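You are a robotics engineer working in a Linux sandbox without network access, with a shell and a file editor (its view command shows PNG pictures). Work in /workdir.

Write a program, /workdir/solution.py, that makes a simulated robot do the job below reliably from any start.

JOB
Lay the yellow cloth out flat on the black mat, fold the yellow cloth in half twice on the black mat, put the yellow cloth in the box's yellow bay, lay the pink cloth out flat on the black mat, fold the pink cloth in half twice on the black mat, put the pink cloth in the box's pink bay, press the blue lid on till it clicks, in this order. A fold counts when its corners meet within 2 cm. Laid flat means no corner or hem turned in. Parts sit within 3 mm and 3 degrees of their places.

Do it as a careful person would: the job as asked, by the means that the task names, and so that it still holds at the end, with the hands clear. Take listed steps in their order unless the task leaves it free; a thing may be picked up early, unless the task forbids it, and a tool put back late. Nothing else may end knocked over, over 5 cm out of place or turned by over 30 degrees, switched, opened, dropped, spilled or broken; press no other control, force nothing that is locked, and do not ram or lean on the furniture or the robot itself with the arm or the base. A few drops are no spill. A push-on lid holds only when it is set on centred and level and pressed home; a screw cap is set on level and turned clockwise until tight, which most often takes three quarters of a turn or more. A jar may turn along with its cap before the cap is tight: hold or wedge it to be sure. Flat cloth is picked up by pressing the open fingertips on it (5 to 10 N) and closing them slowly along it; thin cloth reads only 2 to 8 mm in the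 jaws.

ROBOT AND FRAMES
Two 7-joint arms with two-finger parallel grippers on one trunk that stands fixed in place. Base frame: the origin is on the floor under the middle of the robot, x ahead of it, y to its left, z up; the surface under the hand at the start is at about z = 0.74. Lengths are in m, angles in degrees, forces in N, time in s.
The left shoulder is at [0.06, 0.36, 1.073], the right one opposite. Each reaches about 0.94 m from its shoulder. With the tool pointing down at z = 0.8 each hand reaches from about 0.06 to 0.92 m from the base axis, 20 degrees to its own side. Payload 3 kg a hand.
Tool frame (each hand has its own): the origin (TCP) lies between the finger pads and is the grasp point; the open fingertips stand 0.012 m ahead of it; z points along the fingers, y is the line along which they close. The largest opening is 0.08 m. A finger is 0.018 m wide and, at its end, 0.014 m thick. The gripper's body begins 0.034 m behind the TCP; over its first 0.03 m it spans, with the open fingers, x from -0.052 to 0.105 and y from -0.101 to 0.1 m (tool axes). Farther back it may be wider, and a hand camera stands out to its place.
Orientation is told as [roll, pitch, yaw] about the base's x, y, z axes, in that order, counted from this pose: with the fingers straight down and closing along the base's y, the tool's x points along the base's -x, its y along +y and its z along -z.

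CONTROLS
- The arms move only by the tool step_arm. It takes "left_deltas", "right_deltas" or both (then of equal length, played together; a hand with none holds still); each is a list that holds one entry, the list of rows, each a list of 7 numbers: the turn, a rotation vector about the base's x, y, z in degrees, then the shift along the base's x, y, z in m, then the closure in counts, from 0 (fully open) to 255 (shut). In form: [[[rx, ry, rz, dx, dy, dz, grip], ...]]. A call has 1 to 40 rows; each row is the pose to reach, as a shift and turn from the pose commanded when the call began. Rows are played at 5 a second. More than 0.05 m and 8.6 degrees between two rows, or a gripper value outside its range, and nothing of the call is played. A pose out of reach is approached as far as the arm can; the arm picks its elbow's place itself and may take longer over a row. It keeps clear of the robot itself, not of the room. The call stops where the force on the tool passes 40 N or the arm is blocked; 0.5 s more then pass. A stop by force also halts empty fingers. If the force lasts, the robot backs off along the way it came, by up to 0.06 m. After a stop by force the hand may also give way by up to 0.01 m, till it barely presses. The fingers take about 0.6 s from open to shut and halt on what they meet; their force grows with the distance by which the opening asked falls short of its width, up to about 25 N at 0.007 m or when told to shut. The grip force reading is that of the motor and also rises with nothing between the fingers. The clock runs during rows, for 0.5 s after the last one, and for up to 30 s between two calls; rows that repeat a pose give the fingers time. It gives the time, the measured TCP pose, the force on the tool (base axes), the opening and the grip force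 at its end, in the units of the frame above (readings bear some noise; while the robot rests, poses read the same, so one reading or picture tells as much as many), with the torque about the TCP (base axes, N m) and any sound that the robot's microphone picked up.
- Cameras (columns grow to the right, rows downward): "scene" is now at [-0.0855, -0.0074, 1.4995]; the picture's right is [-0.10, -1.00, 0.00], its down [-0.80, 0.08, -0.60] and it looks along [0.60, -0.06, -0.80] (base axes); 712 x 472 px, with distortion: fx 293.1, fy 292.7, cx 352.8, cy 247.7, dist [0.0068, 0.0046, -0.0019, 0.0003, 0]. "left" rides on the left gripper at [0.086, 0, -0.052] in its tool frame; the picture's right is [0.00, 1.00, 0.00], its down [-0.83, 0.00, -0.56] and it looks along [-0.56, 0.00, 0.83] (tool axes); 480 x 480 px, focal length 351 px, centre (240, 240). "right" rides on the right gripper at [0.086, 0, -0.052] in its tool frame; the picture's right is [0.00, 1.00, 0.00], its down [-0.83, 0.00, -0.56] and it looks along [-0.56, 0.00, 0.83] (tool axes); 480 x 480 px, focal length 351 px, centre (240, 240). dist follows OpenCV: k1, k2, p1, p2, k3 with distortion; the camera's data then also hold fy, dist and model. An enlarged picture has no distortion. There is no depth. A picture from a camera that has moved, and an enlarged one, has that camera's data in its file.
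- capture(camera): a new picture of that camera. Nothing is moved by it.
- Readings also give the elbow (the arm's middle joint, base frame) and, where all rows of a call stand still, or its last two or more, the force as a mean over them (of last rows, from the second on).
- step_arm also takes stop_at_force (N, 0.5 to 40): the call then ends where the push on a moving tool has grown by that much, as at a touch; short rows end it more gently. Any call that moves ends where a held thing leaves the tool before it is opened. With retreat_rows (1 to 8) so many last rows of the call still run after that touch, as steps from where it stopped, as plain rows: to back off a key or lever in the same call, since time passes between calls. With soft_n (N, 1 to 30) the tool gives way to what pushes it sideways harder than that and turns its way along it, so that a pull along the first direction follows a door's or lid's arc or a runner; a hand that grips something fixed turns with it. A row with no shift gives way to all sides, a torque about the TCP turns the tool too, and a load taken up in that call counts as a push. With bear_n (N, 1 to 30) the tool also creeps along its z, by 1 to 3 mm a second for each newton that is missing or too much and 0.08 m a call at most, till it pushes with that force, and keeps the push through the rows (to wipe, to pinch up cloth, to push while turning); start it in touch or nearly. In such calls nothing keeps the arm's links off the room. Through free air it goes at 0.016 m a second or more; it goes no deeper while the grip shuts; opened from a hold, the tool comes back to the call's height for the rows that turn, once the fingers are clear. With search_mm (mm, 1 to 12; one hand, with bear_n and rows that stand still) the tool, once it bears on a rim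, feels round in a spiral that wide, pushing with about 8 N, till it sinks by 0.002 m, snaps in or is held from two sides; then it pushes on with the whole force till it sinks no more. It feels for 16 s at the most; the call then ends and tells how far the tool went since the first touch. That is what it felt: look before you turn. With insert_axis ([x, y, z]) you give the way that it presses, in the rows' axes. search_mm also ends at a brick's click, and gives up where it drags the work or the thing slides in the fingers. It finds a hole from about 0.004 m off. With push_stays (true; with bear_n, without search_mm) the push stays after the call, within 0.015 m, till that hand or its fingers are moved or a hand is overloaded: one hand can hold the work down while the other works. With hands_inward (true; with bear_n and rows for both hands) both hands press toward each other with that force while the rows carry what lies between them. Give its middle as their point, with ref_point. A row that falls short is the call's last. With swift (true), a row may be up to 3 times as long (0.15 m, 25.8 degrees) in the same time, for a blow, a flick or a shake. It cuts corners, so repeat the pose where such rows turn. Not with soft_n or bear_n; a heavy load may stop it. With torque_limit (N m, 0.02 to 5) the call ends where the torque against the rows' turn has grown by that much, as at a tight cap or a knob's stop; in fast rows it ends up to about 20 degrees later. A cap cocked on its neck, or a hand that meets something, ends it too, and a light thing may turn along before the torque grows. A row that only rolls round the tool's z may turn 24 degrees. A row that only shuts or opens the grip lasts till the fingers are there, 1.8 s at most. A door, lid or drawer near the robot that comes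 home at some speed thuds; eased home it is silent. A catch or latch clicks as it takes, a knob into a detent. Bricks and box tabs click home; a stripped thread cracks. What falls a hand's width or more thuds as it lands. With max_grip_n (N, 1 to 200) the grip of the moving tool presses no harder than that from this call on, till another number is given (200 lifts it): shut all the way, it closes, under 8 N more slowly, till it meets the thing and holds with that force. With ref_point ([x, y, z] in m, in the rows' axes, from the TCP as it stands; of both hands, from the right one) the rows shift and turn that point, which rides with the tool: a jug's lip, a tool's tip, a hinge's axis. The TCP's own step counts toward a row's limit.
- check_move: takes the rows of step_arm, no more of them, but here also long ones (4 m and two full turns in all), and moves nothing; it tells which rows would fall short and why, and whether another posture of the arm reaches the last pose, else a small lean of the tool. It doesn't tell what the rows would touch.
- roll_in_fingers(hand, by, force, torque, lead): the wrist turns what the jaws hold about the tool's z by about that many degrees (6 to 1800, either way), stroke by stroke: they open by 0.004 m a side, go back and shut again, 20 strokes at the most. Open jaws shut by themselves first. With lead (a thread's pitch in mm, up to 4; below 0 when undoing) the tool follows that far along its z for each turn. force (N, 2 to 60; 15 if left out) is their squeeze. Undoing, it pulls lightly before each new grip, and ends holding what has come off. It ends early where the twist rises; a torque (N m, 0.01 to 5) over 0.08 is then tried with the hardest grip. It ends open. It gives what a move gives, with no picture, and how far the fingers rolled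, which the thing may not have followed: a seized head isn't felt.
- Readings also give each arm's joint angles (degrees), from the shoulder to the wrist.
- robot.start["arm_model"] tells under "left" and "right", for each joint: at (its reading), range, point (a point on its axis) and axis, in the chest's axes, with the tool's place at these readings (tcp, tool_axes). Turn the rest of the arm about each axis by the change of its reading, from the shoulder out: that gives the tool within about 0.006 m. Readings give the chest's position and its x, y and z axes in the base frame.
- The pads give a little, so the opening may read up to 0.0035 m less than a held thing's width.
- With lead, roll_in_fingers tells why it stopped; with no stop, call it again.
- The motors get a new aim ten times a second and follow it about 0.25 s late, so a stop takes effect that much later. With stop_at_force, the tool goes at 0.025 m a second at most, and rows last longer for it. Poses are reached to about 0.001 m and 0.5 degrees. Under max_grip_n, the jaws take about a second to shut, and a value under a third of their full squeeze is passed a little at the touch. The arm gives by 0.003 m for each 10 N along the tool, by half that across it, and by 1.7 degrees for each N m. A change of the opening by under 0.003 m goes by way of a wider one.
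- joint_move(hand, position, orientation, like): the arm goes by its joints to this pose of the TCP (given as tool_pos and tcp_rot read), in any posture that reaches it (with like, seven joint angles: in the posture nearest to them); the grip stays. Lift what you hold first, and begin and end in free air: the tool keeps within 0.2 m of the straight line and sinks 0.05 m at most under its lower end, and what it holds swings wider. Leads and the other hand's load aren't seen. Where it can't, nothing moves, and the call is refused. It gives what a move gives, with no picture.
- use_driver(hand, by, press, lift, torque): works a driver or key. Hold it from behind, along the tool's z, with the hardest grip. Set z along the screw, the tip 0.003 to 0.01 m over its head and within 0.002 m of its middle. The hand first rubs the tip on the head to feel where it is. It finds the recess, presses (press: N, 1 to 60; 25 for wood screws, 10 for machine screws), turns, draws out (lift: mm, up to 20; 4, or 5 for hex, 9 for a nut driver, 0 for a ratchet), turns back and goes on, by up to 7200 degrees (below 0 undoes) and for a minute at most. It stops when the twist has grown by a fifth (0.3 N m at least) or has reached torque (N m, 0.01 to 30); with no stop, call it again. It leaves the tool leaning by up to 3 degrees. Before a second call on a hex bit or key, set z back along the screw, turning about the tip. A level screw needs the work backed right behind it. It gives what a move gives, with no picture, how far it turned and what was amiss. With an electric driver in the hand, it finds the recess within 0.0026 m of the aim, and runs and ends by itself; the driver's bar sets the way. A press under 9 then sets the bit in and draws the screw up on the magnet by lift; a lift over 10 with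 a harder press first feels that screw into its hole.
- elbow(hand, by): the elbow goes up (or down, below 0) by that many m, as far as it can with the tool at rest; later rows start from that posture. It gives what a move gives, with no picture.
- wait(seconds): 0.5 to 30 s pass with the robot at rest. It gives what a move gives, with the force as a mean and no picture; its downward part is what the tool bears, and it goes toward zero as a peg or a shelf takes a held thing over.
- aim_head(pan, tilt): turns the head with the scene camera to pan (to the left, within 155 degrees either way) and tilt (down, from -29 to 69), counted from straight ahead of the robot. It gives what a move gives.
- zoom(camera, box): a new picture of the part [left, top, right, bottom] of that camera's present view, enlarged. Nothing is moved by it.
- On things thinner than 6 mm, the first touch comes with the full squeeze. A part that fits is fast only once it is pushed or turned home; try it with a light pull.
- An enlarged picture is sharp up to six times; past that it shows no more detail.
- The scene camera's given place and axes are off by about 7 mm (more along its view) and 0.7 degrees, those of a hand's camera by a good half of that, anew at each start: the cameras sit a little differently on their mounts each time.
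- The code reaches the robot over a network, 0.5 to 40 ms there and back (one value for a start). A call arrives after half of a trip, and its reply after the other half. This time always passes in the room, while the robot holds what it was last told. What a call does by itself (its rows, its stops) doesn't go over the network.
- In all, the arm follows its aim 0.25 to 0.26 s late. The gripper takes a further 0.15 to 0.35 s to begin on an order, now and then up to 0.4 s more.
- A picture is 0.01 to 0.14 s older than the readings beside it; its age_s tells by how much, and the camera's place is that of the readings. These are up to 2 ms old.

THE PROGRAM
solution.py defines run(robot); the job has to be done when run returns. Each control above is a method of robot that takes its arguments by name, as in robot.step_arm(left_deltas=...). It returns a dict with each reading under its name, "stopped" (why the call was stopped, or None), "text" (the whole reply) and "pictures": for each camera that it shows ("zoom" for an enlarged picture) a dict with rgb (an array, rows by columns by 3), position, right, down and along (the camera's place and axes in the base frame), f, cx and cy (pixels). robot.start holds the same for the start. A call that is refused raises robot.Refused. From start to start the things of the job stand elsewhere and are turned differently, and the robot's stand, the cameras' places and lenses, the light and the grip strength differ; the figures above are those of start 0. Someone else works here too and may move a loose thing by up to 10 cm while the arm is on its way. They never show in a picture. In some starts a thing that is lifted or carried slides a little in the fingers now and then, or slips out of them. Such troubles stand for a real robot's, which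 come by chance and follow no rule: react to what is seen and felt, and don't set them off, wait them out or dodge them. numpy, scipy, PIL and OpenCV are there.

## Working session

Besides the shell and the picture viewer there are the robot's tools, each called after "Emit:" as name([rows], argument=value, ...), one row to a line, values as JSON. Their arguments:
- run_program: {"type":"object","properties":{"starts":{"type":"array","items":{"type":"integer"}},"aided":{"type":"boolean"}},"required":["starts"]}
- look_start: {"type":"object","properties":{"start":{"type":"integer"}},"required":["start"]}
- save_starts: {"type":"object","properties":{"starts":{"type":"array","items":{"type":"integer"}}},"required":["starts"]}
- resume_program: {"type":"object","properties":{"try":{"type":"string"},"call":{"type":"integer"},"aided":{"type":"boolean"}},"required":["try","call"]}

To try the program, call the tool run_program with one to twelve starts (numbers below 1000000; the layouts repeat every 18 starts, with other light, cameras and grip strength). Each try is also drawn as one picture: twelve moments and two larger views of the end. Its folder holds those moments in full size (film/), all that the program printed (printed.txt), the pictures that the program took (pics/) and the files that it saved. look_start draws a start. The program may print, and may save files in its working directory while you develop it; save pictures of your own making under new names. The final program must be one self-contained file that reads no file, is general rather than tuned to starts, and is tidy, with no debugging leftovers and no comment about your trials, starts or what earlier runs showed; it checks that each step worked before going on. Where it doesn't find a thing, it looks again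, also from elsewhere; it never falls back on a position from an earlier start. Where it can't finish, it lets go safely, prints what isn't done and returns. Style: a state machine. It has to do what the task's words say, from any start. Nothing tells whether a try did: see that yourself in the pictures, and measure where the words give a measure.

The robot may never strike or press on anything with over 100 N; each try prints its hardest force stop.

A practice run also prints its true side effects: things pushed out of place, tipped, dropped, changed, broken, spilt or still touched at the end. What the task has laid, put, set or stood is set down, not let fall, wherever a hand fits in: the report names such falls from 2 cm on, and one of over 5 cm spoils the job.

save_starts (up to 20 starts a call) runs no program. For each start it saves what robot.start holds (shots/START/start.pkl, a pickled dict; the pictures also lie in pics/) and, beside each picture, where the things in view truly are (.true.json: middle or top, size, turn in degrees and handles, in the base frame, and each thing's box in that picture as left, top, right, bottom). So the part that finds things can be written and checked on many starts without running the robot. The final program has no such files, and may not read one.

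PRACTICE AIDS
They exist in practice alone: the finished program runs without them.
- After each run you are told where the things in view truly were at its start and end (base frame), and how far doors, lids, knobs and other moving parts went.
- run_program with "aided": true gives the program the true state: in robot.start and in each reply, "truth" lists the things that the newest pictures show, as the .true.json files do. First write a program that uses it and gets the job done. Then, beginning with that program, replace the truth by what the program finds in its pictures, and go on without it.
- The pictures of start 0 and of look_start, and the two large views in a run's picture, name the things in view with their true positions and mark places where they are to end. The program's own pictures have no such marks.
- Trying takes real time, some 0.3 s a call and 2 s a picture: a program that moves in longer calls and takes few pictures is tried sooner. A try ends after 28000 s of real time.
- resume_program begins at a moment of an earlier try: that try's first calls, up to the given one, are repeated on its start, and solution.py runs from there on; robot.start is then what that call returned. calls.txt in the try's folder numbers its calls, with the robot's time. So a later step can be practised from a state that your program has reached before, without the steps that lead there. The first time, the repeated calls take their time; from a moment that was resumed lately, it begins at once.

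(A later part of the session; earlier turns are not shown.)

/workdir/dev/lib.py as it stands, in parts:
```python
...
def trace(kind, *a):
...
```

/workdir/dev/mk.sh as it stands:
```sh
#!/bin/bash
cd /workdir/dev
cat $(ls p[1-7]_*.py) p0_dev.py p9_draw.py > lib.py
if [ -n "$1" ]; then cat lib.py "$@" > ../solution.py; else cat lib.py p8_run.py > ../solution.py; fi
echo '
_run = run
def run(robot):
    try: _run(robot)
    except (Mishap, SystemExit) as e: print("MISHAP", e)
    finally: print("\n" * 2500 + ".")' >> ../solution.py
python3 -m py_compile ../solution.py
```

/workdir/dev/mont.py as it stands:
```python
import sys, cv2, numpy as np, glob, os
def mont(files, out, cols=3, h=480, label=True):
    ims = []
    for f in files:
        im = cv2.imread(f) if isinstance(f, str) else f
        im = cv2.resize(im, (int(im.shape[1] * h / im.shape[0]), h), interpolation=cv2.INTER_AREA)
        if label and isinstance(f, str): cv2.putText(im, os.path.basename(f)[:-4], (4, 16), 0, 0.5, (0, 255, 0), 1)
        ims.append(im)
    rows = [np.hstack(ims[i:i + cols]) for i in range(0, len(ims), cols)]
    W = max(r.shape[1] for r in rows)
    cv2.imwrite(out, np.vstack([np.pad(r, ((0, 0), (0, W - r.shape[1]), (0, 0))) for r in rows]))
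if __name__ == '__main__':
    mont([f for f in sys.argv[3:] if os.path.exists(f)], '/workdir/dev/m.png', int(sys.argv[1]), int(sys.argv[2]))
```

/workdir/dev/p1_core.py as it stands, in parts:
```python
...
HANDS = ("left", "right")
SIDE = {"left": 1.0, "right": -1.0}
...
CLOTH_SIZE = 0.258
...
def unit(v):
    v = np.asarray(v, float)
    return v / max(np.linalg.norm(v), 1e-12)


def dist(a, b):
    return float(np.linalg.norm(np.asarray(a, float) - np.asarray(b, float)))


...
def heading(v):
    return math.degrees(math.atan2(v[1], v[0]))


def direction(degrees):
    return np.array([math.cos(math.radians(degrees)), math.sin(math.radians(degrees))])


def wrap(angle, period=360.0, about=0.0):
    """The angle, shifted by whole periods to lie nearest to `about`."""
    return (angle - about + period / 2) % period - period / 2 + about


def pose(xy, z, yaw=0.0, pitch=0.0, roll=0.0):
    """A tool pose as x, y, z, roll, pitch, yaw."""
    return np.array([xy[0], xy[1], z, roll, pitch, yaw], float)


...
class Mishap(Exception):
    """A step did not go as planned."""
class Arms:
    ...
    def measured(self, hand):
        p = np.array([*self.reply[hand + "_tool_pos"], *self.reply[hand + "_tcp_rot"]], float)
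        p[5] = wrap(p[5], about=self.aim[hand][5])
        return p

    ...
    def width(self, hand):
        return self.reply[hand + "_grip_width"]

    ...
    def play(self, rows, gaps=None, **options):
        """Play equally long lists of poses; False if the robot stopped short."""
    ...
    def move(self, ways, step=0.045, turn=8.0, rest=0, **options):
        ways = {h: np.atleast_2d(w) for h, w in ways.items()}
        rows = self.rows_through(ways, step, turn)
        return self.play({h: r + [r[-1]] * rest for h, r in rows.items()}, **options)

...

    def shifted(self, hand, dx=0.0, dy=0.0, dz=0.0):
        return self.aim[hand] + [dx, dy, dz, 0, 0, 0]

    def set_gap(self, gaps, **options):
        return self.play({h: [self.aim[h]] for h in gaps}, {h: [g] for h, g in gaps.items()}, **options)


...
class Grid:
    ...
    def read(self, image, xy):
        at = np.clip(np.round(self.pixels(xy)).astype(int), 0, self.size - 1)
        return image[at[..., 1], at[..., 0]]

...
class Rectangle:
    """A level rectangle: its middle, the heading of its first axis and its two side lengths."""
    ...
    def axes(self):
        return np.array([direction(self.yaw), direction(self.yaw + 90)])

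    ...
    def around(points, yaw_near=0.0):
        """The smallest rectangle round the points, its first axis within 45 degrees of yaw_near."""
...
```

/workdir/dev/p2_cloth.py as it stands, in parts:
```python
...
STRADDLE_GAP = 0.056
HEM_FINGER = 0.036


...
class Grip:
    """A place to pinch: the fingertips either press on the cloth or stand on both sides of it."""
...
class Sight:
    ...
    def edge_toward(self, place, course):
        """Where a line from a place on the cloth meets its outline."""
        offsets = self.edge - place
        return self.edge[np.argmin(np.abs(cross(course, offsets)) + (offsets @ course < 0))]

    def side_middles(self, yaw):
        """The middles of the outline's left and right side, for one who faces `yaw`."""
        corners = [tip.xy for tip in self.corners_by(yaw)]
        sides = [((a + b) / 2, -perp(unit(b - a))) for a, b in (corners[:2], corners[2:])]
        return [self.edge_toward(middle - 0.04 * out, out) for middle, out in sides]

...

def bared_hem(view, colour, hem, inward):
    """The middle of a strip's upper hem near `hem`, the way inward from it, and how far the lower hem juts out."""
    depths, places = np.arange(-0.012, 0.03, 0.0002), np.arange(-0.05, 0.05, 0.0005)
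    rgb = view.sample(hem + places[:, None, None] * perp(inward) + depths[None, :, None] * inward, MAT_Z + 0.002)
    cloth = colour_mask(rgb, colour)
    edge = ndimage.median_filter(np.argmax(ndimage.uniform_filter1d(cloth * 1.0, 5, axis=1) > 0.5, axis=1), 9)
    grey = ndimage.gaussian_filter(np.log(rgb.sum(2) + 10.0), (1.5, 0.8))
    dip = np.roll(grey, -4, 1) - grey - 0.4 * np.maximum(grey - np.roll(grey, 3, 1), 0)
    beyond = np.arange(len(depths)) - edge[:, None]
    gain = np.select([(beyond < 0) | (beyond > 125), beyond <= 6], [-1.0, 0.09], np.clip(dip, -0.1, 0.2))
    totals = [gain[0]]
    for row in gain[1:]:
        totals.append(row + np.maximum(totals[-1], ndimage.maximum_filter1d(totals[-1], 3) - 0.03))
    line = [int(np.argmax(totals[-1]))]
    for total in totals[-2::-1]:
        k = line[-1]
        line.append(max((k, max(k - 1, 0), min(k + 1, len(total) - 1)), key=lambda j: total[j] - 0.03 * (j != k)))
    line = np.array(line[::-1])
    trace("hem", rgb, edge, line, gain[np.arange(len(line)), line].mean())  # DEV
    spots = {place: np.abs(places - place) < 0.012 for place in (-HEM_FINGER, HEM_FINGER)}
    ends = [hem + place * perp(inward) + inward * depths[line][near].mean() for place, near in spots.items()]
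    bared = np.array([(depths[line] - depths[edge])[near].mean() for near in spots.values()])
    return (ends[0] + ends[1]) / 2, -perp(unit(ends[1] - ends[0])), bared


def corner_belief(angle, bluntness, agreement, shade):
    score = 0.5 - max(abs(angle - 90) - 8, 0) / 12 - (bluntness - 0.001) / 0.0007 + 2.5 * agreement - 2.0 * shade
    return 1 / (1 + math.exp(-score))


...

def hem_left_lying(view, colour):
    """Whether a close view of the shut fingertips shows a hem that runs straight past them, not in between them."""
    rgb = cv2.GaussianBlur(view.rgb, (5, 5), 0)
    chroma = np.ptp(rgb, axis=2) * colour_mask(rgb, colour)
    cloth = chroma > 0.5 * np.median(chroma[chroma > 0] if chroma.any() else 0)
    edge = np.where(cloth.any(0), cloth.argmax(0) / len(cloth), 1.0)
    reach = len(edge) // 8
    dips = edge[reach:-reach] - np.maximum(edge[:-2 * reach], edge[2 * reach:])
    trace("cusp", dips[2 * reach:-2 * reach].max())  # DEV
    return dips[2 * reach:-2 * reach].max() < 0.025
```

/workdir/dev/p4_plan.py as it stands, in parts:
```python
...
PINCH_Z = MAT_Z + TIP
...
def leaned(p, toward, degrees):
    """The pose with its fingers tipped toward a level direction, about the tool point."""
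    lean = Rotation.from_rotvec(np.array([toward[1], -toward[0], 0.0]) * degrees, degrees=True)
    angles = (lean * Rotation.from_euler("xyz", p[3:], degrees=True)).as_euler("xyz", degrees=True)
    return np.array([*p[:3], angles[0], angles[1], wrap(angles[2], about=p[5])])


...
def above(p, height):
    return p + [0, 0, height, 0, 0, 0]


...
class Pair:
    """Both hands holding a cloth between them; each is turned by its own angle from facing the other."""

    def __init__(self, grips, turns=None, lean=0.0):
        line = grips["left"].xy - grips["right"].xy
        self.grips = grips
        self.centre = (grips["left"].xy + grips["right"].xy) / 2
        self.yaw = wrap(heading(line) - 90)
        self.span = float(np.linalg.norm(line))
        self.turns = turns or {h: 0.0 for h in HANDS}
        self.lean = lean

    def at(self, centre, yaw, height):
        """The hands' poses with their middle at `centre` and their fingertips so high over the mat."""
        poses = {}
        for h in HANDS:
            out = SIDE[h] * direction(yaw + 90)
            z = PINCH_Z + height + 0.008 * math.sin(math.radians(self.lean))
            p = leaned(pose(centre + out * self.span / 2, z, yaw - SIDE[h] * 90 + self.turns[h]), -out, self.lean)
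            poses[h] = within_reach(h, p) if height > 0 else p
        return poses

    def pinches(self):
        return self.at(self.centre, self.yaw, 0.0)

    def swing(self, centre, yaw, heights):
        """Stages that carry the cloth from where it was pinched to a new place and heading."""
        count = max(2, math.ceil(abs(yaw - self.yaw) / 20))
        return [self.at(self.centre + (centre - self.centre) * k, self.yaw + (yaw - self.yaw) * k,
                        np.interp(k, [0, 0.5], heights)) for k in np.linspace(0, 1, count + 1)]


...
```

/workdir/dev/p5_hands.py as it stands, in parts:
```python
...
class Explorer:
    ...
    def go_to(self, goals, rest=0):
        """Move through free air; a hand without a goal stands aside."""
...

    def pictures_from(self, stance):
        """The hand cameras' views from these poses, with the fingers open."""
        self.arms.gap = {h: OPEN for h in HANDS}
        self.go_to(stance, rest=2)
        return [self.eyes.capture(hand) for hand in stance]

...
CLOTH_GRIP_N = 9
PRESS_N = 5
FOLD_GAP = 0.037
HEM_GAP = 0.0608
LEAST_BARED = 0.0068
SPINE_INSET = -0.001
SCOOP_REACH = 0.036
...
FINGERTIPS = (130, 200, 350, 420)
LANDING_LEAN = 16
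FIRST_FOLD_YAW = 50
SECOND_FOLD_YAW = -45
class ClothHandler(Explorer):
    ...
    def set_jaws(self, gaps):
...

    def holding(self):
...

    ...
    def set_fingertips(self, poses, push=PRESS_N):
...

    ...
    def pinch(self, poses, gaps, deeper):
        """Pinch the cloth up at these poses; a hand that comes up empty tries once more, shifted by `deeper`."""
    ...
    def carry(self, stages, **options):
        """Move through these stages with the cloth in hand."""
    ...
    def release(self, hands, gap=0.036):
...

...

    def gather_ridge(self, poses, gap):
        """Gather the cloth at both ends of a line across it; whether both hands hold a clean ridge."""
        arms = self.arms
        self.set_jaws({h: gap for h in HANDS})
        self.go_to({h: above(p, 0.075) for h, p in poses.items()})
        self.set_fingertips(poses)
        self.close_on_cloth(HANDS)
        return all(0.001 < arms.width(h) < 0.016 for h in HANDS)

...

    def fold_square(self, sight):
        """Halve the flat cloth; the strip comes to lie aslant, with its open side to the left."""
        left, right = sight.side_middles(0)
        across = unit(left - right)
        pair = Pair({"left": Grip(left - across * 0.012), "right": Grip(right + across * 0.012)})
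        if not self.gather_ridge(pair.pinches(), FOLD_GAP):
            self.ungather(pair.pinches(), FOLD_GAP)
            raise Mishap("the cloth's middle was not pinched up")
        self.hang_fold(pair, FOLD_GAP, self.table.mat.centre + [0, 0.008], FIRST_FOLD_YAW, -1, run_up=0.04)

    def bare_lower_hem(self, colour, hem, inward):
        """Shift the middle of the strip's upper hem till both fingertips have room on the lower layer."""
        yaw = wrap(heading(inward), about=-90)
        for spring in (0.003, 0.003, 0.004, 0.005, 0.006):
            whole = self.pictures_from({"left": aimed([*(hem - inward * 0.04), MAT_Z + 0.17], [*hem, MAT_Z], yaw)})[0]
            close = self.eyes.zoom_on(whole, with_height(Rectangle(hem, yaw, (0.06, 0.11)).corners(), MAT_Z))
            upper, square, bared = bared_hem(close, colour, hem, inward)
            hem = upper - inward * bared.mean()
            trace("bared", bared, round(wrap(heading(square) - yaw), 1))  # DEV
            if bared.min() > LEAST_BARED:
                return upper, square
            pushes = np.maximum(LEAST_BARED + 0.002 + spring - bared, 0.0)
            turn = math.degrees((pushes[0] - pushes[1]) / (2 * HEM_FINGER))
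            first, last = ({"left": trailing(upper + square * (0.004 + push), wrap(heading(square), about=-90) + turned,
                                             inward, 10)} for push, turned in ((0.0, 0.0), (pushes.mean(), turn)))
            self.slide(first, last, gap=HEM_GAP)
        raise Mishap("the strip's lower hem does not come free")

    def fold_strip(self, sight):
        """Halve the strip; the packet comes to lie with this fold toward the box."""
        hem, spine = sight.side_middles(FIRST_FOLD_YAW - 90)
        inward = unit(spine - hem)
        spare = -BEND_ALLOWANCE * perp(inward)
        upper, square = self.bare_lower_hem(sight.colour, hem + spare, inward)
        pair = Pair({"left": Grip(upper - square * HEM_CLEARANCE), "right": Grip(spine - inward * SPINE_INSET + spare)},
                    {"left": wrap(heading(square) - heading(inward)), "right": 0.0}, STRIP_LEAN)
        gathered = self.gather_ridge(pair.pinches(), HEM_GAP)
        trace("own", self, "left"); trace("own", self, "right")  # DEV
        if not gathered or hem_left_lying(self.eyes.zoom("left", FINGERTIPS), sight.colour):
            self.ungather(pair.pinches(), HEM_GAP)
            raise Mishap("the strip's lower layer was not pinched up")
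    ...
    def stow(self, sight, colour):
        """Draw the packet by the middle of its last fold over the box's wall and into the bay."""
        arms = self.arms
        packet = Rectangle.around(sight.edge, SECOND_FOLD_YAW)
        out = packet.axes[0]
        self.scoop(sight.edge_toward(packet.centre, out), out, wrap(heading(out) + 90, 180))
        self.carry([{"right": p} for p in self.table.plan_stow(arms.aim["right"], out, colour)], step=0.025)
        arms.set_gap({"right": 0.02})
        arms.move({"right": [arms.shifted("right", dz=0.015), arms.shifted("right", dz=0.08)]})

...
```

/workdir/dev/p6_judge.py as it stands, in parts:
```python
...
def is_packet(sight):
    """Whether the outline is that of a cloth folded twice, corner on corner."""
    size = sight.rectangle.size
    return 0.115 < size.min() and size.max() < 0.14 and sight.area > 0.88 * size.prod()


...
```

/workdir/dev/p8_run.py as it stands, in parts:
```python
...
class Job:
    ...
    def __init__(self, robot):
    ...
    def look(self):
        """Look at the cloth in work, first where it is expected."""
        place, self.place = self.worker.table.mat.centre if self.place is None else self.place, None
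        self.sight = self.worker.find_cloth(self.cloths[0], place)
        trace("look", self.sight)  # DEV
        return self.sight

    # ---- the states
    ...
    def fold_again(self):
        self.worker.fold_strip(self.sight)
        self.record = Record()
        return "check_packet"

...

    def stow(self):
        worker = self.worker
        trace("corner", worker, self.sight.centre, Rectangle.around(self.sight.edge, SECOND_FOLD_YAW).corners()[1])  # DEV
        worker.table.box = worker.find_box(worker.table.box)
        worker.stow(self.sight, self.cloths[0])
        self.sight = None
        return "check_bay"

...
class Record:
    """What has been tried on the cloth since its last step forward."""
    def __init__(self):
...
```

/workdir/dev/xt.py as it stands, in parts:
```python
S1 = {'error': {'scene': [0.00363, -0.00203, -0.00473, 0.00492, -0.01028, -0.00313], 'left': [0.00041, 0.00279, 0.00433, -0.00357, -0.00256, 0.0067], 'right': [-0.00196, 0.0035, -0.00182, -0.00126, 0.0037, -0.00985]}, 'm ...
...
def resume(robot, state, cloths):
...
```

```bash
cd /workdir/dev; mkdir -p old/v5; cp p*.py old/v5/; python3 - <<'EOF'
import re
def sub(f, a, b, n=1):
    s = open(f).read(); assert s.count(a) >= 1, (f, a[:60]); open(f, "w").write(s.replace(a, b) if n == 0 else s.replace(a, b, n))
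def cut(f, a, b, new=""):
    s = open(f).read(); i = s.index(a); j = s.index(b, i) if b else len(s); open(f, "w").write(s[:i] + new + s[j:])
cut("p2_cloth.py", "def bared_hem", "def corner_belief")
cut("p2_cloth.py", "\n\ndef hem_left_lying", None)
sub("p2_cloth.py", "HEM_FINGER = 0.036\n", "")
cut("p5_hands.py", "HEM_GAP = ", "LANDING_LEAN", "")
cut("p5_hands.py", "    def gather_ridge", "    def stow(", '''    def fold_square(self, sight):
        """Lift the flat cloth by its middle line so that its halves hang, and trail them down on the mat.

        The strip comes to lie aslant, with its open side to the left.
        """
        arms, half, ridge = self.arms, CLOTH_SIZE / 2, FOLD_GAP / 2
        left, right = sight.side_middles(0)
        across = unit(left - right)
        pair = Pair({"left": Grip(left - across * 0.012), "right": Grip(right + across * 0.012)})
        self.pinch(pair.pinches(), {h: FOLD_GAP for h in HANDS}, {h: -0.004 * SIDE[h] * across for h in HANDS})
        forward, top = -direction(FIRST_FOLD_YAW), half - ridge + 0.032
        end = self.table.mat.centre + [0, 0.004] + forward * (half / 2 - ridge + 0.011)
        self.carry([pair.at(pair.centre, pair.yaw, top)], step=0.03)
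        self.carry(pair.swing(end - forward * (top + 0.04), FIRST_FOLD_YAW, (top, top))[1:], rest=3)
        self.carry([pair.at(end - forward * short, FIRST_FOLD_YAW, height)
                    for short, height in ((0.015, 0.028), (0.002, 0.016), (0.0, 0.008))], step=0.025)
        arms.set_gap({h: 0.024 for h in HANDS})
        arms.move({h: [arms.shifted(h, *(forward * ahead), up)
                       for ahead, up in ((ridge - 0.011, 0.01), (ridge - 0.002, 0.03), (ridge, 0.08))] for h in HANDS})

    def scoop(self, point, out, reach, lean, clearance):
        """Hold layered cloth down with one finger while the other sweeps in under its edge; the thickness taken."""
        arms, gap, push = self.arms, reach + 0.007, 6
        upright = pose(point + out * (clearance - gap / 2), PINCH_Z + lean / 1800, wrap(heading(out) + 90, 180))
        p = leaned(upright, -out, lean)
        self.set_jaws({"right": gap})
        self.go_to({"right": above(p, 0.07)})
        self.set_fingertips({"right": p}, push)
        start = arms.aim["right"]
        for _ in range(3):
            gaps = [g for g in np.linspace(gap, 0, 7)[1:] if g < arms.width("right") - 0.002] or [0.0]
            rows = [start + [*(-out * (gap - g) / 2), 0, 0, 0, 0] for g in gaps]
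            if arms.play({"right": rows}, {"right": gaps}, bear_n=push, max_grip_n=2 * CLOTH_GRIP_N):
                break
        arms.play({"right": [arms.aim["right"]] * 2})
        trace("scooped", arms.width("right")); trace("own", self, "right")  # DEV
        return arms.width("right") if "right" in self.holding() else 0.0

    def fold_strip(self, sight):
        """Carry the strip's end that lies toward the box over to its other end."""
        arms, strip = self.arms, Rectangle.around(sight.edge, SECOND_FOLD_YAW)
        out = strip.axes[0]
        near, far = (sight.edge_toward(strip.centre, sense * out) for sense in (1, -1))
        radius, yaw = dist(near, far) / 2 - END_REACH, wrap(heading(out) + 90, 180)

        def over(along, height, lean):
            return leaned(pose((near + far) / 2 - out * along, PINCH_Z + height, yaw), -out, lean)

        if self.scoop(near, out, END_REACH, 3.5, 0.007) < BOTH_LAYERS:
            arms.move({"right": arms.shifted("right", *(out * 0.8 * END_REACH), 0.012)})
            self.release(["right"], 0.04)
            raise Mishap("the strip's lower layer was not taken along")
        arc = ((0.012 - radius, 0.022), (-0.4 * radius, 0.045), (0.0, 0.05), (0.6 * radius, 0.04), (radius - 0.004, 0.016))
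        self.carry([{"right": over(along, height, 4)} for along, height in arc], step=0.02)
        arms.set_gap({"right": 0.045})
        arms.move({"right": [over(radius + along, height, 8)
                             for along, height in ((0.035, 0.018), (0.06, 0.022), (0.065, 0.08))]}, step=0.015)

    # ---- stowing

''')
sub("p5_hands.py", '''        self.scoop(sight.edge_toward(packet.centre, out), out, wrap(heading(out) + 90, 180))
''', '''        if not self.scoop(sight.edge_toward(packet.centre, out), out, 0.036, 9, 0.009):
            raise Mishap("the packet's edge was missed")
''')
sub("p5_hands.py", "FOLD_GAP = 0.037\n", "FOLD_GAP = 0.037\nEND_REACH = 0.03\nBOTH_LAYERS = 0.0045\n")
# Pair without lean
sub("p4_plan.py", "def __init__(self, grips, turns=None, lean=0.0):", "def __init__(self, grips):")
sub("p4_plan.py", "        self.turns = turns or {h: 0.0 for h in HANDS}\n        self.lean = lean\n", "        self.turns = {h: 0.0 for h in HANDS}\n")
sub("p4_plan.py", '''            z = PINCH_Z + height + 0.008 * math.sin(math.radians(self.lean))
            p = leaned(pose(centre + out * self.span / 2, z, yaw - SIDE[h] * 90 + self.turns[h]), -out, self.lean)
''', '''            p = pose(centre + out * self.span / 2, PINCH_Z + height, yaw - SIDE[h] * 90 + self.turns[h])
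''')
# posture
sub("p1_core.py", '''    def shifted(self, hand''', '''    def cramped(self, hand):
        """Whether the elbow has wandered in toward the robot's middle."""
        return SIDE[hand] * self.reply[hand + "_elbow"][1] < 0.2

    def resume_posture(self, hand):
        """Keep the tool where it is and bring the arm's joints back near their first posture."""
        p = self.measured(hand)
        self.reply = self.robot.joint_move(hand=hand, position=p[:3].tolist(), orientation=p[3:].tolist(),
                                           like=list(self.robot.start[hand + "_joint angles"]))
        trace("step", self, "joint_move"); trace("joints", self.reply[hand + "_joint angles"])  # DEV
        self.aim[hand] = self.measured(hand)

    def shifted(self, hand''')
sub("p5_hands.py", '''    def pictures_from(self''', '''    def limber_up(self, hands):
        """Stand aside and bring these arms back to a roomy posture."""
        for hand in hands:
            self.go_to({})
            self.arms.resume_posture(hand)

    def pictures_from(self''')
sub("p8_run.py", '''        trace("look", self.sight)  # DEV
''', '''        trace("look", self.sight)  # DEV
        self.worker.limber_up([h for h in HANDS if self.worker.arms.cramped(h)])
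''')
sub("p6_judge.py", "0.115 < size.min() and size.max() < 0.14 and sight.area > 0.88 * size.prod()", "0.12 < size.min() and size.max() < 0.14 and sight.area > 0.92 * size.prod()")
sub("p8_run.py", '''        self.worker.fold_strip(self.sight)
        self.record = Record()
''', '''        self.worker.fold_strip(self.sight)
        self.record = Record()
''')
EOF
cat > e48.py <<'EOF'
def run(robot):
    job, w = resume(robot, S1, ["pink"])
    robot.start["left_joint angles"] = [1.6, -8.4, 4.2, 138.6, 0.8, 49.8, 5.2]; robot.start["right_joint angles"] = [16.7, 1.9, 4.7, 126.5, -0.2, 51.6, 21.5]
    print(w.arms.reply["left_joint angles"], w.arms.reply["right_joint angles"])
    job.MOST_PASSES["flatten"] = 0
    job.run("check_strip")
    w.limber_up(HANDS)
EOF
./mk.sh p8_run.py xt.py e48.py; grep -n "lean" p4_plan.py | head -30
```

```text
16:def leaned(p, toward, degrees):
18:    lean = Rotation.from_rotvec(np.array([toward[1], -toward[0], 0.0]) * degrees, degrees=True)
19:    angles = (lean * Rotation.from_euler("xyz", p[3:], degrees=True)).as_euler("xyz", degrees=True)
23:def trailing(xy, yaw, forward, lean):
25:    return leaned(pose(xy, PINCH_Z + 0.014 * math.sin(math.radians(lean)), yaw), -forward, lean)
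41:        tipped = leaned(p, outward, degrees)
204:        for lean, length in sorted(itertools.product((SLIDE_LEAN, 8, 0), lengths), key=lambda c: -c[0] - 400 * c[1]):
211:                first, last = ({h: trailing(places[k], yaw + turned - SIDE[h] * 90, forward, lean)
221:        for lean, (stroker, holder) in itertools.product((SLIDE_LEAN, 8, 0), (HANDS, HANDS[::-1])):
223:            first, last = ({stroker: trailing(place, yaw - SIDE[stroker] * 90, -along, lean),
```

Emit:
resume_program(try="056_start1", call=254)

```text
start 1: the program ran to its end; ended at 424 s after 101 calls; force stops 0; side effects: none; picture: runs/093_start1/film.png
truly, at the start (base frame, m): yellow cloth middle [0.449, 0.402, 0.761]; black mat top [0.545, 0.07, 0.742], turned -90.0 degrees; box's yellow bay top [0.467, -0.205, 0.744], turned -90.0 degrees; pink cloth middle [0.72, 0.404, 0.755]; box's pink bay top [0.642, -0.205, 0.744], turned -90.0 degrees; blue lid middle [0.555, -0.412, 0.757], turned -93.0 degrees; grey wipe box middle [0.555, -0.205, 0.76], turned -90.0 degrees; folded work t-shirt middle [0.575, 0.728, 0.769], turned -89.0 degrees; folded work t-shirt middle [0.571, 0.718, 0.749], turned -91.0 degrees
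truly, at the end (base frame, m): yellow cloth middle [0.449, 0.402, 0.761]; black mat top [0.545, 0.07, 0.742], turned -90.0 degrees; box's yellow bay top [0.464, -0.205, 0.744], turned -90.0 degrees; pink cloth middle [0.639, -0.214, 0.748]; box's pink bay top [0.639, -0.204, 0.744], turned -90.0 degrees; blue lid middle [0.551, -0.204, 0.791], turned -90.0 degrees; ring nut middle [0.49, -0.625, 0.744], turned -90.0 degrees; yellow knob middle [0.565, -0.615, 0.749], turned -160.0 degrees; thumb nut middle [0.425, -0.66, 0.746], turned -90.0 degrees; ring nut middle [0.49, -0.672, 0.744], turned -90.0 degrees; blue knob middle [0.565, -0.667, 0.749], turned -110.0 degrees; thumb nut middle [0.425, -0.72, 0.746], turned -90.0 degrees; folded work t-shirt middle [0.575, 0.728, 0.769], turned -89.0 degrees; ring nut middle [0.49, -0.719, 0.744], turned -90.0 degrees; folded work t-shirt middle [0.571, 0.718, 0.749], turned -91.0 degrees; red knob middle [0.565, -0.719, 0.749], turned -50.0 degrees










































































































































































































































































































































































































































































































































































































































































































































































































































































































































































































































































































































































































































































































































































































































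























































































































































































































































































































































































































































































































































































































































































































































































































































































































































































































































































































































.
```

```bash
cd /workdir/dev; rm -f m.png; d=../runs/093_start1; grep -v '^ *$' $d/printed.txt | grep -v '^   \. ' | cut -c1-200; grep '^   \. ' $d/printed.txt | tail -32 | cut -c1-330; python3 mont.py 4 400 $(ls -tr $d/*.jpg)
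```

```text
[1.6, -8.4, 4.2, 138.6, 0.8, 49.8, 5.2] [16.7, 1.9, 4.7, 126.5, -0.2, 51.6, 21.5]
STATE check_strip 1 t 295
saved 01_sight real 6
   area 0.0319 [0.2581 0.1261] yaw -40 fill 0.979 at [0.539 0.075]
STATE fold_again 1 t 295
scooped 0.0091
STATE check_packet 1 t 312
saved 02_sight real 38
   area 0.0162 [0.1288 0.1277] yaw -38 fill 0.983 at [0.487 0.116]
STATE stow 1 t 314
spot 0.8968
saved 03_box real 48
outline [0.5536, -0.2029] 0.3011 [0.3439, 0.1694] [24, 24, 24, 16]
scooped 0.0059
STATE check_bay 1 t 340
spot 0.9468
saved 04_box real 93
outline [0.5537, -0.2037] 0.2788 [0.3443, 0.1706] [24, 24, 24, 21]
saved 05_inbay real 96
bay 1.0 [np.float64(-0.012925409905847063)]
STATE close_box 1 t 345
saved 06_lid real 100
outline [0.5534, -0.41] -2.6456 [0.3331, 0.1682] [24, 24, 24, 24]
lid [0.5538, -0.4106] -2.6456 0.7501
spot 0.9414
saved 07_box real 105
outline [0.5538, -0.2035] 0.3329 [0.3443, 0.1708] [24, 24, 24, 19]
lies_at [0.5793, 0.5812, 0.4281, 0.5855, 0.5874, 0.4715, 0.4753, 0.4944, 0.4727] [-0.0025, -0.0025, -0.002, -0.0005, -0.0005, -0.01, -0.003, -0.003, -0.003]
saved 08_hover real 108
heard  [0.5495, -0.2032, 0.8024, 2.2, 1.8, 0.2]
close_box: the lid did not click
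STATE close_box 2 t 387
saved 09_lid real 147
saved 10_lid real 151
outline [0.5444, 0.0708] 0.7353 [0.3345, 0.171] [24, 24, 24, 24]
lid [0.5451, 0.071] 0.7353 0.7534
spot 0.9343
saved 11_box real 157
outline [0.5502, -0.2029] 0.4676 [0.3445, 0.1705] [24, 24, 24, 21]
lies_at [0.5034, 0.5039, 0.5133, 0.5136, 0.5117, 0.4611, 0.4955, 0.4783, 0.4976] [-0.002, -0.002, -0.0025, -0.001, -0.0005, -0.0015, -0.004, -0.0035, -0.004]
saved 12_hover real 160
heard snap [0.5493, -0.2044, 0.7984, 0.0, -0.7, 0.2]
STATE check_lid 1 t 418
saved 13_lid real 181
outline [0.5502, -0.2036] 0.4953 [0.3647, 0.1837] [24, 24, 24, 24]
lid off [-0.0, -0.0008] 0.0277 0.7828
Done: both cloths are folded and boxed, the lid is on.
joints [-8.5, -25.8, -7.7, 143.2, -3.8, 62.4, -13.4]
joints [6.7, -27.0, -21.7, 142.5, -11.0, 63.5, -7.9]
.
   . t=359.5 r111 L [0.449, 0.48, 1.081] [0, 0, 0] F[0, 0, 0] w0.0795 g0 e[-0.02, 0.43, 1.38] R [0.553, -0.411, 0.762] [0, 0, -2] F[0, 0, 0] w0.0601 g0 e[0.28, -0.32, 1.31] {'stop_at_force': 3} STOP:stopped in row 6 (right hand): the force on the tool changed by as much as was asked; the commanded pose now lies on the row's line
   . t=360.2 r111 L [0.449, 0.48, 1.081] [0, 0, 0] F[0, 1, -1] w0.0795 g0 e[-0.02, 0.43, 1.38] R [0.553, -0.41, 0.766] [0, 0, -2] F[0, 0, 0] w0.0601 g0 e[0.28, -0.32, 1.31]  
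   . t=361.9 r113 L [0.449, 0.48, 1.081] [0, 0, 0] F[1, 0, -1] w0.0795 g0 e[-0.02, 0.43, 1.38] R [0.553, -0.411, 0.766] [0, 0, -2] F[2, -1, 0] w0.0197 g41 e[0.28, -0.32, 1.31]  
   . t=364.8 r116 L [0.449, 0.48, 1.081] [0, 0, 0] F[0, 0, 0] w0.0795 g0 e[-0.02, 0.43, 1.38] R [0.554, -0.204, 0.821] [0, 0, 0] F[0, 0, -2] w0.0197 g41 e[0.23, -0.26, 1.34]  
   . t=366.3 r117 L [0.449, 0.48, 1.081] [0, 0, 0] F[0, 0, 0] w0.0795 g0 e[-0.02, 0.43, 1.38] R [0.554, -0.204, 0.806] [0, 0, 0] F[-1, 0, 0] w0.0197 g41 e[0.24, -0.25, 1.32] {'stop_at_force': 6} STOP:stopped in row 5 (right hand): the force on the tool changed by as much as was asked; the commanded pose now lies on the row's lin
   . t=376.6 r134 L [0.449, 0.48, 1.081] [0, 0, 0] F[0, -1, 0] w0.0795 g0 e[-0.02, 0.43, 1.38] R [0.55, -0.203, 0.802] [2, 2, 0] F[-1, -1, 2] w0.0198 g41 e[0.24, -0.26, 1.33] {'bear_n': 30, 'search_mm': 3} STOP:stopped in row 6 (right hand): it sank and bears again, or is held from two sides; the commanded pose is now the measur
   . t=379.9 r137 L [0.449, 0.48, 1.081] [0, 0, 0] F[0, 0, 0] w0.0795 g0 e[-0.02, 0.43, 1.38] R [0.544, 0.07, 0.82] [0, 0, 0] F[1, 1, -2] w0.0198 g42 e[0.23, -0.16, 1.27]  
   . t=383.0 r140 L [0.449, 0.48, 1.081] [0, 0, 0] F[0, 0, 0] w0.0795 g0 e[-0.02, 0.43, 1.38] R [0.545, 0.07, 0.768] [0, 1, 0] F[0, 0, -2] w0.0198 g41 e[0.24, -0.15, 1.24] {'stop_at_force': 6} STOP:stopped in row 13 (right hand): the force on the tool changed by as much as was asked; the commanded pose now lies on the row's line
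   . t=384.3 r142 L [0.449, 0.48, 1.081] [0, 0, 0] F[1, 0, 1] w0.0795 g0 e[-0.02, 0.43, 1.38] R [0.544, 0.07, 0.768] [0, 0, 0] F[-1, 0, 0] w0.0599 g0 e[0.24, -0.15, 1.24]  
   . t=385.2 r143 L [0.449, 0.48, 1.081] [0, 0, 0] F[0, -1, -1] w0.0795 g0 e[-0.02, 0.43, 1.38] R [0.545, 0.07, 0.827] [0, 0, 0] F[0, 0, 0] w0.0599 g0 e[0.23, -0.17, 1.27]  
   . t=385.9 r143 L [0.449, 0.48, 1.081] [0, 0, 0] F[0, 0, 0] w0.0795 g0 e[-0.02, 0.43, 1.38] R [0.545, 0.07, 0.827] [0, 0, 0] F[1, 0, -1] w0.0599 g0 e[0.22, -0.16, 1.28]  
   . t=386.7 r144 L [0.449, 0.48, 1.081] [0, 0, 0] F[1, 0, 0] w0.0795 g0 e[-0.02, 0.43, 1.38] R [0.545, 0.071, 0.86] [0, 0, 0] F[1, 0, -1] w0.0599 g0 e[0.22, -0.17, 1.29]  
   . t=389.0 r146 L [0.449, 0.479, 1.081] [0, 0, 0] F[0, 1, 2] w0.0795 g0 e[-0.02, 0.43, 1.38] R [0.599, -0.415, 1.035] [0, 33, -3] F[0, 0, 0] w0.0800 g0 e[0.26, -0.33, 1.33] {'swift': True} 
   . t=390.6 r148 L [0.449, 0.479, 1.081] [0, 0, 0] F[-1, -1, 0] w0.0795 g0 e[-0.02, 0.43, 1.38] R [0.45, -0.48, 1.08] [0, -1, 0] F[0, -1, 0] w0.0800 g0 e[-0.02, -0.43, 1.38] {'swift': True} 
   . t=393.2 r151 L [0.45, 0.48, 1.081] [0, 0, 0] F[0, 0, 0] w0.0795 g0 e[-0.02, 0.43, 1.38] R [0.57, 0.068, 1.033] [2, 32, 1] F[-1, 1, -1] w0.0800 g0 e[0.29, -0.19, 1.24] {'swift': True} 
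   . t=395.1 r153 L [0.449, 0.479, 1.081] [0, 0, 0] F[0, 0, 0] w0.0795 g0 e[-0.02, 0.44, 1.38] R [0.598, -0.201, 1.047] [0, 33, 0] F[0, 0, 0] w0.0800 g0 e[0.26, -0.29, 1.32] {'swift': True} 
   . t=398.2 r158 L [0.449, 0.479, 1.081] [0, 0, 0] F[0, 0, 0] w0.0795 g0 e[-0.02, 0.44, 1.38] R [0.598, -0.201, 1.047] [0, 33, 0] F[0, 1, 0] w0.0597 g0 e[0.26, -0.29, 1.32] {'max_grip_n': 200} 
   . t=399.9 r159 L [0.449, 0.479, 1.081] [0, 0, 0] F[0, 0, 0] w0.0795 g0 e[-0.02, 0.44, 1.38] R [0.547, 0.072, 0.887] [0, 0, 1] F[1, 0, 0] w0.0597 g0 e[0.22, -0.19, 1.3] {'swift': True} 
   . t=400.9 r161 L [0.448, 0.479, 1.081] [0, 0, 0] F[0, 0, 0] w0.0795 g0 e[-0.02, 0.44, 1.38] R [0.545, 0.073, 0.808] [0, 0, 1] F[-1, 0, 1] w0.0597 g0 e[0.24, -0.17, 1.27]  
   . t=402.7 r162 L [0.449, 0.479, 1.081] [0, 0, 0] F[0, 0, 0] w0.0795 g0 e[-0.02, 0.44, 1.38] R [0.545, 0.073, 0.774] [0, 0, 1] F[0, 1, 0] w0.0597 g0 e[0.25, -0.16, 1.25] {'stop_at_force': 3} 
   . t=404.6 r163 L [0.449, 0.479, 1.081] [0, 0, 0] F[-1, 0, 0] w0.0795 g0 e[-0.02, 0.44, 1.38] R [0.544, 0.073, 0.764] [0, 0, 1] F[0, 0, 0] w0.0597 g0 e[0.25, -0.16, 1.24] {'stop_at_force': 3} STOP:stopped in row 7 (right hand): the force on the tool changed by as much as was asked; the commanded pose now lies on the row's line
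   . t=405.4 r164 L [0.449, 0.479, 1.081] [0, 0, 0] F[-1, 0, 0] w0.0795 g0 e[-0.02, 0.44, 1.38] R [0.544, 0.072, 0.768] [0, 0, 1] F[0, 0, 0] w0.0601 g0 e[0.25, -0.16, 1.25]  
   . t=406.9 r165 L [0.449, 0.479, 1.081] [0, 0, 0] F[1, 0, 1] w0.0795 g0 e[-0.02, 0.44, 1.38] R [0.544, 0.072, 0.768] [0, 0, 1] F[0, -1, 1] w0.0197 g41 e[0.25, -0.16, 1.25]  
   . t=410.4 r169 L [0.449, 0.479, 1.081] [0, 0, 0] F[-1, 1, 0] w0.0795 g0 e[-0.02, 0.44, 1.38] R [0.55, -0.204, 0.82] [0, 0, 0] F[0, 0, -2] w0.0196 g41 e[0.24, -0.28, 1.34]  
   . t=411.9 r171 L [0.449, 0.479, 1.081] [0, 0, 0] F[-1, 0, 0] w0.0795 g0 e[-0.02, 0.44, 1.38] R [0.551, -0.203, 0.806] [0, 0, 0] F[1, 0, -2] w0.0196 g41 e[0.24, -0.28, 1.33] {'stop_at_force': 6} STOP:stopped in row 5 (right hand): the force on the tool changed by as much as was asked; the commanded pose now lies on the row's l
   . t=415.6 r177 L [0.449, 0.479, 1.081] [0, 0, 0] F[0, 0, 0] w0.0795 g0 e[-0.02, 0.44, 1.38] R [0.549, -0.204, 0.798] [0, -1, 0] F[0, 0, 0] w0.0197 g41 e[0.25, -0.27, 1.32] {'bear_n': 30, 'search_mm': 3} STOP:stopped in row 6 (right hand): it sank and bears again, or is held from two sides; the commanded pose is now the measur
   . t=416.7 r179 L [0.449, 0.479, 1.081] [0, 0, 0] F[0, 0, 0] w0.0795 g0 e[-0.02, 0.44, 1.38] R [0.549, -0.204, 0.798] [0, -1, 0] F[1, 0, 0] w0.0597 g0 e[0.25, -0.27, 1.32]  
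   . t=417.6 r179 L [0.449, 0.479, 1.08] [0, 0, 0] F[0, 0, 0] w0.0795 g0 e[-0.02, 0.43, 1.38] R [0.549, -0.204, 0.856] [0, -1, 0] F[0, 1, 0] w0.0597 g0 e[0.21, -0.29, 1.36]  
   . t=419.1 r180 L [0.449, 0.479, 1.081] [0, 0, 0] F[0, 1, -1] w0.0795 g0 e[-0.02, 0.43, 1.38] R [0.589, -0.204, 1.034] [0, 34, 0] F[-1, 0, 0] w0.0801 g0 e[0.26, -0.3, 1.33] {'swift': True} 
   . t=421.4 r183 L [0.448, 0.478, 1.081] [0, 0, 0] F[0, 0, 0] w0.0795 g0 e[-0.02, 0.44, 1.38] R [0.448, -0.479, 1.082] [0, 0, 0] F[-1, 0, 0] w0.0801 g0 e[-0.01, -0.41, 1.39] {'swift': True} 
   . t=423.7 r184 L [0.448, 0.478, 1.082] [0, 0, 0] F[0, -1, 0] w0.0795 g0 e[-0.0, 0.36, 1.39] R [0.448, -0.479, 1.082] [0, 0, 0] F[-1, 0, 0] w0.0801 g0 e[-0.01, -0.41, 1.39] joint_move 
   . t=424.5 r185 L [0.448, 0.478, 1.082] [0, 0, 0] F[0, 0, 0] w0.0795 g0 e[-0.01, 0.36, 1.39] R [0.448, -0.479, 1.082] [0, 0, 0] F[1, 1, 0] w0.0801 g0 e[-0.01, -0.4, 1.39] joint_move 
```

View /workdir/dev/m.png

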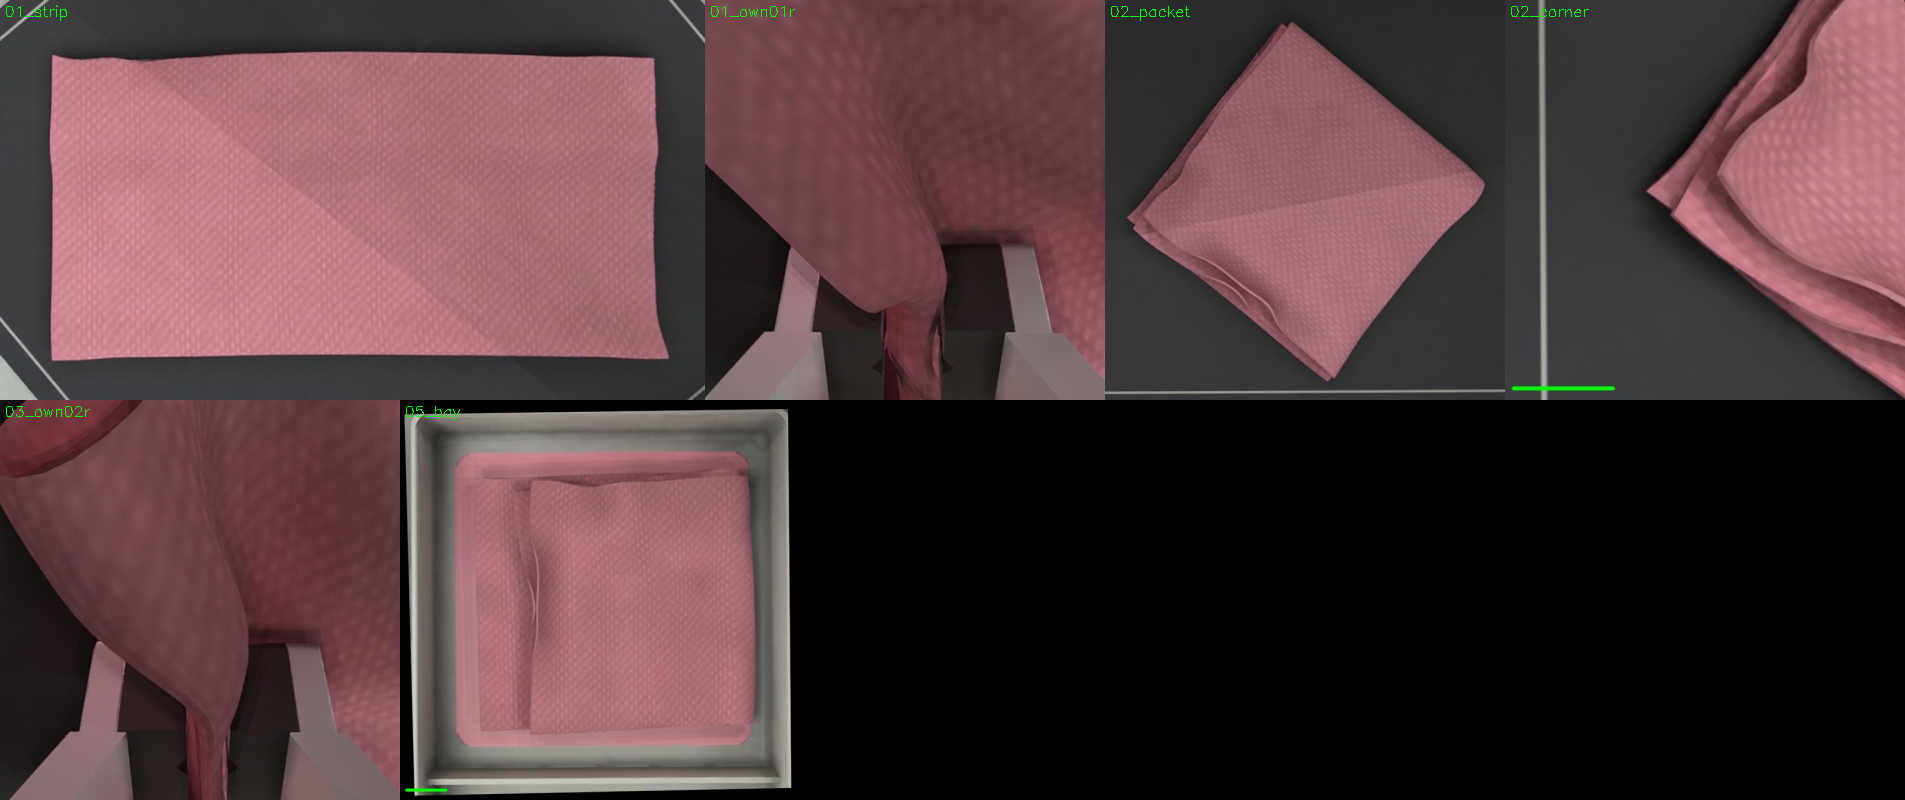

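```bash
cd /workdir/runs; grep -H "^scooped\|^bay " */printed.txt | cut -c1-100 | head -50; ls */*_bay.jpg; grep '^   \. ' 093_start1/printed.txt | sed -n 14,32p | sed 's/L .*R \[/R [/' | cut -c1-200
```

```text
031_start1/printed.txt:scooped 0.0042
034_start1/printed.txt:scooped 0.0036
035_start1/printed.txt:scooped 0.0103
036_start1/printed.txt:scooped 0.0032
037_start1/printed.txt:scooped 0.0032
038_start1/printed.txt:scooped 0.0037
042_start0/printed.txt:scooped 0.0064
042_start0/printed.txt:scooped 0.0031
043_start1/printed.txt:scooped 0.0035
052_start1/printed.txt:scooped 0.0067
053_start1/printed.txt:scooped 0.0057
054_start1/printed.txt:scooped 0.0031
055_start1/printed.txt:scooped 0.003
056_start1/printed.txt:scooped 0.0094
075_start22/printed.txt:scooped 0.0024
075_start22/printed.txt:bay 0.9791 [np.float64(-0.007985419275827382)]
078_start1/printed.txt:scooped 0.0028
079_start1/printed.txt:scooped 0.0076
081_start19/printed.txt:scooped 0.0032
081_start19/printed.txt:bay 1.0 [np.float64(-0.015735014743712875)]
082_start1/printed.txt:scooped 0.003
083_start1/printed.txt:scooped 0.0001
084_start1/printed.txt:scooped 0.0024
085_start1/printed.txt:scooped 0.0053
086_start1/printed.txt:scooped 0.0023
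087_start1/printed.txt:scooped 0.0029
088_start1/printed.txt:scooped 0.0038
088_start1/printed.txt:scooped 0.0048
088_start1/printed.txt:scooped 0.0101
088_start1/printed.txt:scooped 0.0044
089_start1/printed.txt:scooped 0.0084
090_start1/printed.txt:scooped 0.007
091_start1/printed.txt:scooped 0.0086
092_start1/printed.txt:scooped 0.0068
093_start1/printed.txt:scooped 0.0091
093_start1/printed.txt:scooped 0.0059
093_start1/printed.txt:bay 1.0 [np.float64(-0.012925409905847063)]
042_start0/37_bay.jpg
042_start0/54_bay.jpg
043_start1/06_bay.jpg
045_start1/02_bay.jpg
052_start1/02_bay.jpg
053_start1/02_bay.jpg
054_start1/02_bay.jpg
055_start1/03_bay.jpg
075_start22/34_bay.jpg
078_start1/02_bay.jpg
079_start1/02_bay.jpg
081_start19/15_bay.jpg
093_start1/05_bay.jpg
   . t=325.2 r50 R [0.527, 0.083, 0.832] [9, 0, 52] F[1, -1, 0] w0.0431 g0 e[0.25, -0.2, 1.28] {'swift': True} 
   . t=326.5 r51 R [0.527, 0.083, 0.763] [9, 0, 52] F[0, 0, -1] w0.0431 g0 e[0.27, -0.18, 1.24]  
   . t=327.6 r53 R [0.527, 0.084, 0.76] [9, 0, 52] F[-3, -1, 6] w0.0431 g0 e[0.27, -0.17, 1.24] {'bear_n': 6} 
   . t=329.3 r57 R [0.51, 0.097, 0.758] [9, 0, 52] F[1, -1, 2] w0.0128 g2 e[0.27, -0.17, 1.24] {'bear_n': 6, 'max_grip_n': 18} 
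   . t=330.2 r60 R [0.511, 0.096, 0.76] [9, 0, 52] F[2, -3, 7] w0.0059 g18 e[0.27, -0.17, 1.24]  
   . t=336.9 r81 R [0.641, -0.246, 0.767] [0, 0, 1] F[-1, 0, 5] w0.0042 g18 e[0.3, -0.26, 1.27]  
   . t=338.8 r85 R [0.641, -0.246, 0.768] [0, 0, 1] F[0, 0, 0] w0.0202 g0 e[0.3, -0.26, 1.27]  
   . t=339.9 r88 R [0.64, -0.245, 0.847] [0, 0, 1] F[-1, 0, -1] w0.0202 g0 e[0.26, -0.27, 1.31]  
   . t=341.4 r89 R [0.594, -0.204, 1.047] [0, 34, 1] F[1, 0, 1] w0.0802 g0 e[0.26, -0.29, 1.33] {'swift': True} 
   . t=344.6 r94 R [0.676, -0.206, 1.014] [0, 32, 1] F[0, 1, 1] w0.0802 g0 e[0.32, -0.28, 1.25] {'swift': True} 
   . t=346.9 r97 R [0.448, -0.477, 1.075] [0, 0, 0] F[1, -1, 0] w0.0802 g0 e[-0.01, -0.42, 1.38] {'swift': True} 
   . t=348.6 r100 R [0.585, -0.398, 1.034] [0, 34, -2] F[-1, 0, 0] w0.0802 g0 e[0.25, -0.33, 1.34] {'swift': True} 
   . t=350.3 r102 R [0.598, -0.201, 1.048] [0, 34, 1] F[0, 0, 0] w0.0802 g0 e[0.26, -0.28, 1.32] {'swift': True} 
   . t=353.2 r106 R [0.598, -0.201, 1.048] [0, 34, 1] F[0, 0, 0] w0.0601 g0 e[0.26, -0.28, 1.32] {'max_grip_n': 200} 
   . t=355.1 r107 R [0.554, -0.412, 0.88] [0, 0, -2] F[0, 1, 0] w0.0601 g0 e[0.2, -0.34, 1.37] {'swift': True} 
   . t=356.0 r109 R [0.554, -0.413, 0.8] [0, 0, -2] F[-1, 1, 0] w0.0601 g0 e[0.25, -0.32, 1.33]  
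   . t=357.8 r110 R [0.553, -0.412, 0.767] [0, 0, -2] F[0, 0, 0] w0.0601 g0 e[0.28, -0.33, 1.31] {'stop_at_force': 3} 
   . t=359.5 r111 R [0.553, -0.411, 0.762] [0, 0, -2] F[0, 0, 0] w0.0601 g0 e[0.28, -0.32, 1.31] {'stop_at_force': 3} STOP:stopped in row 6 (right hand): the force on the tool changed by as much as wa
   . t=360.2 r111 R [0.553, -0.41, 0.766] [0, 0, -2] F[0, 0, 0] w0.0601 g0 e[0.28, -0.32, 1.31]  
```

```bash
cd /workdir/dev; rm -f m.png; R=../runs; python3 mont.py 4 440 $R/052_start1/02_bay.jpg $R/053_start1/02_bay.jpg $R/054_start1/02_bay.jpg $R/055_start1/03_bay.jpg $R/075_start22/34_bay.jpg $R/078_start1/02_bay.jpg $R/079_start1/02_bay.jpg $R/081_start19/15_bay.jpg
```

```text
(no output)
```

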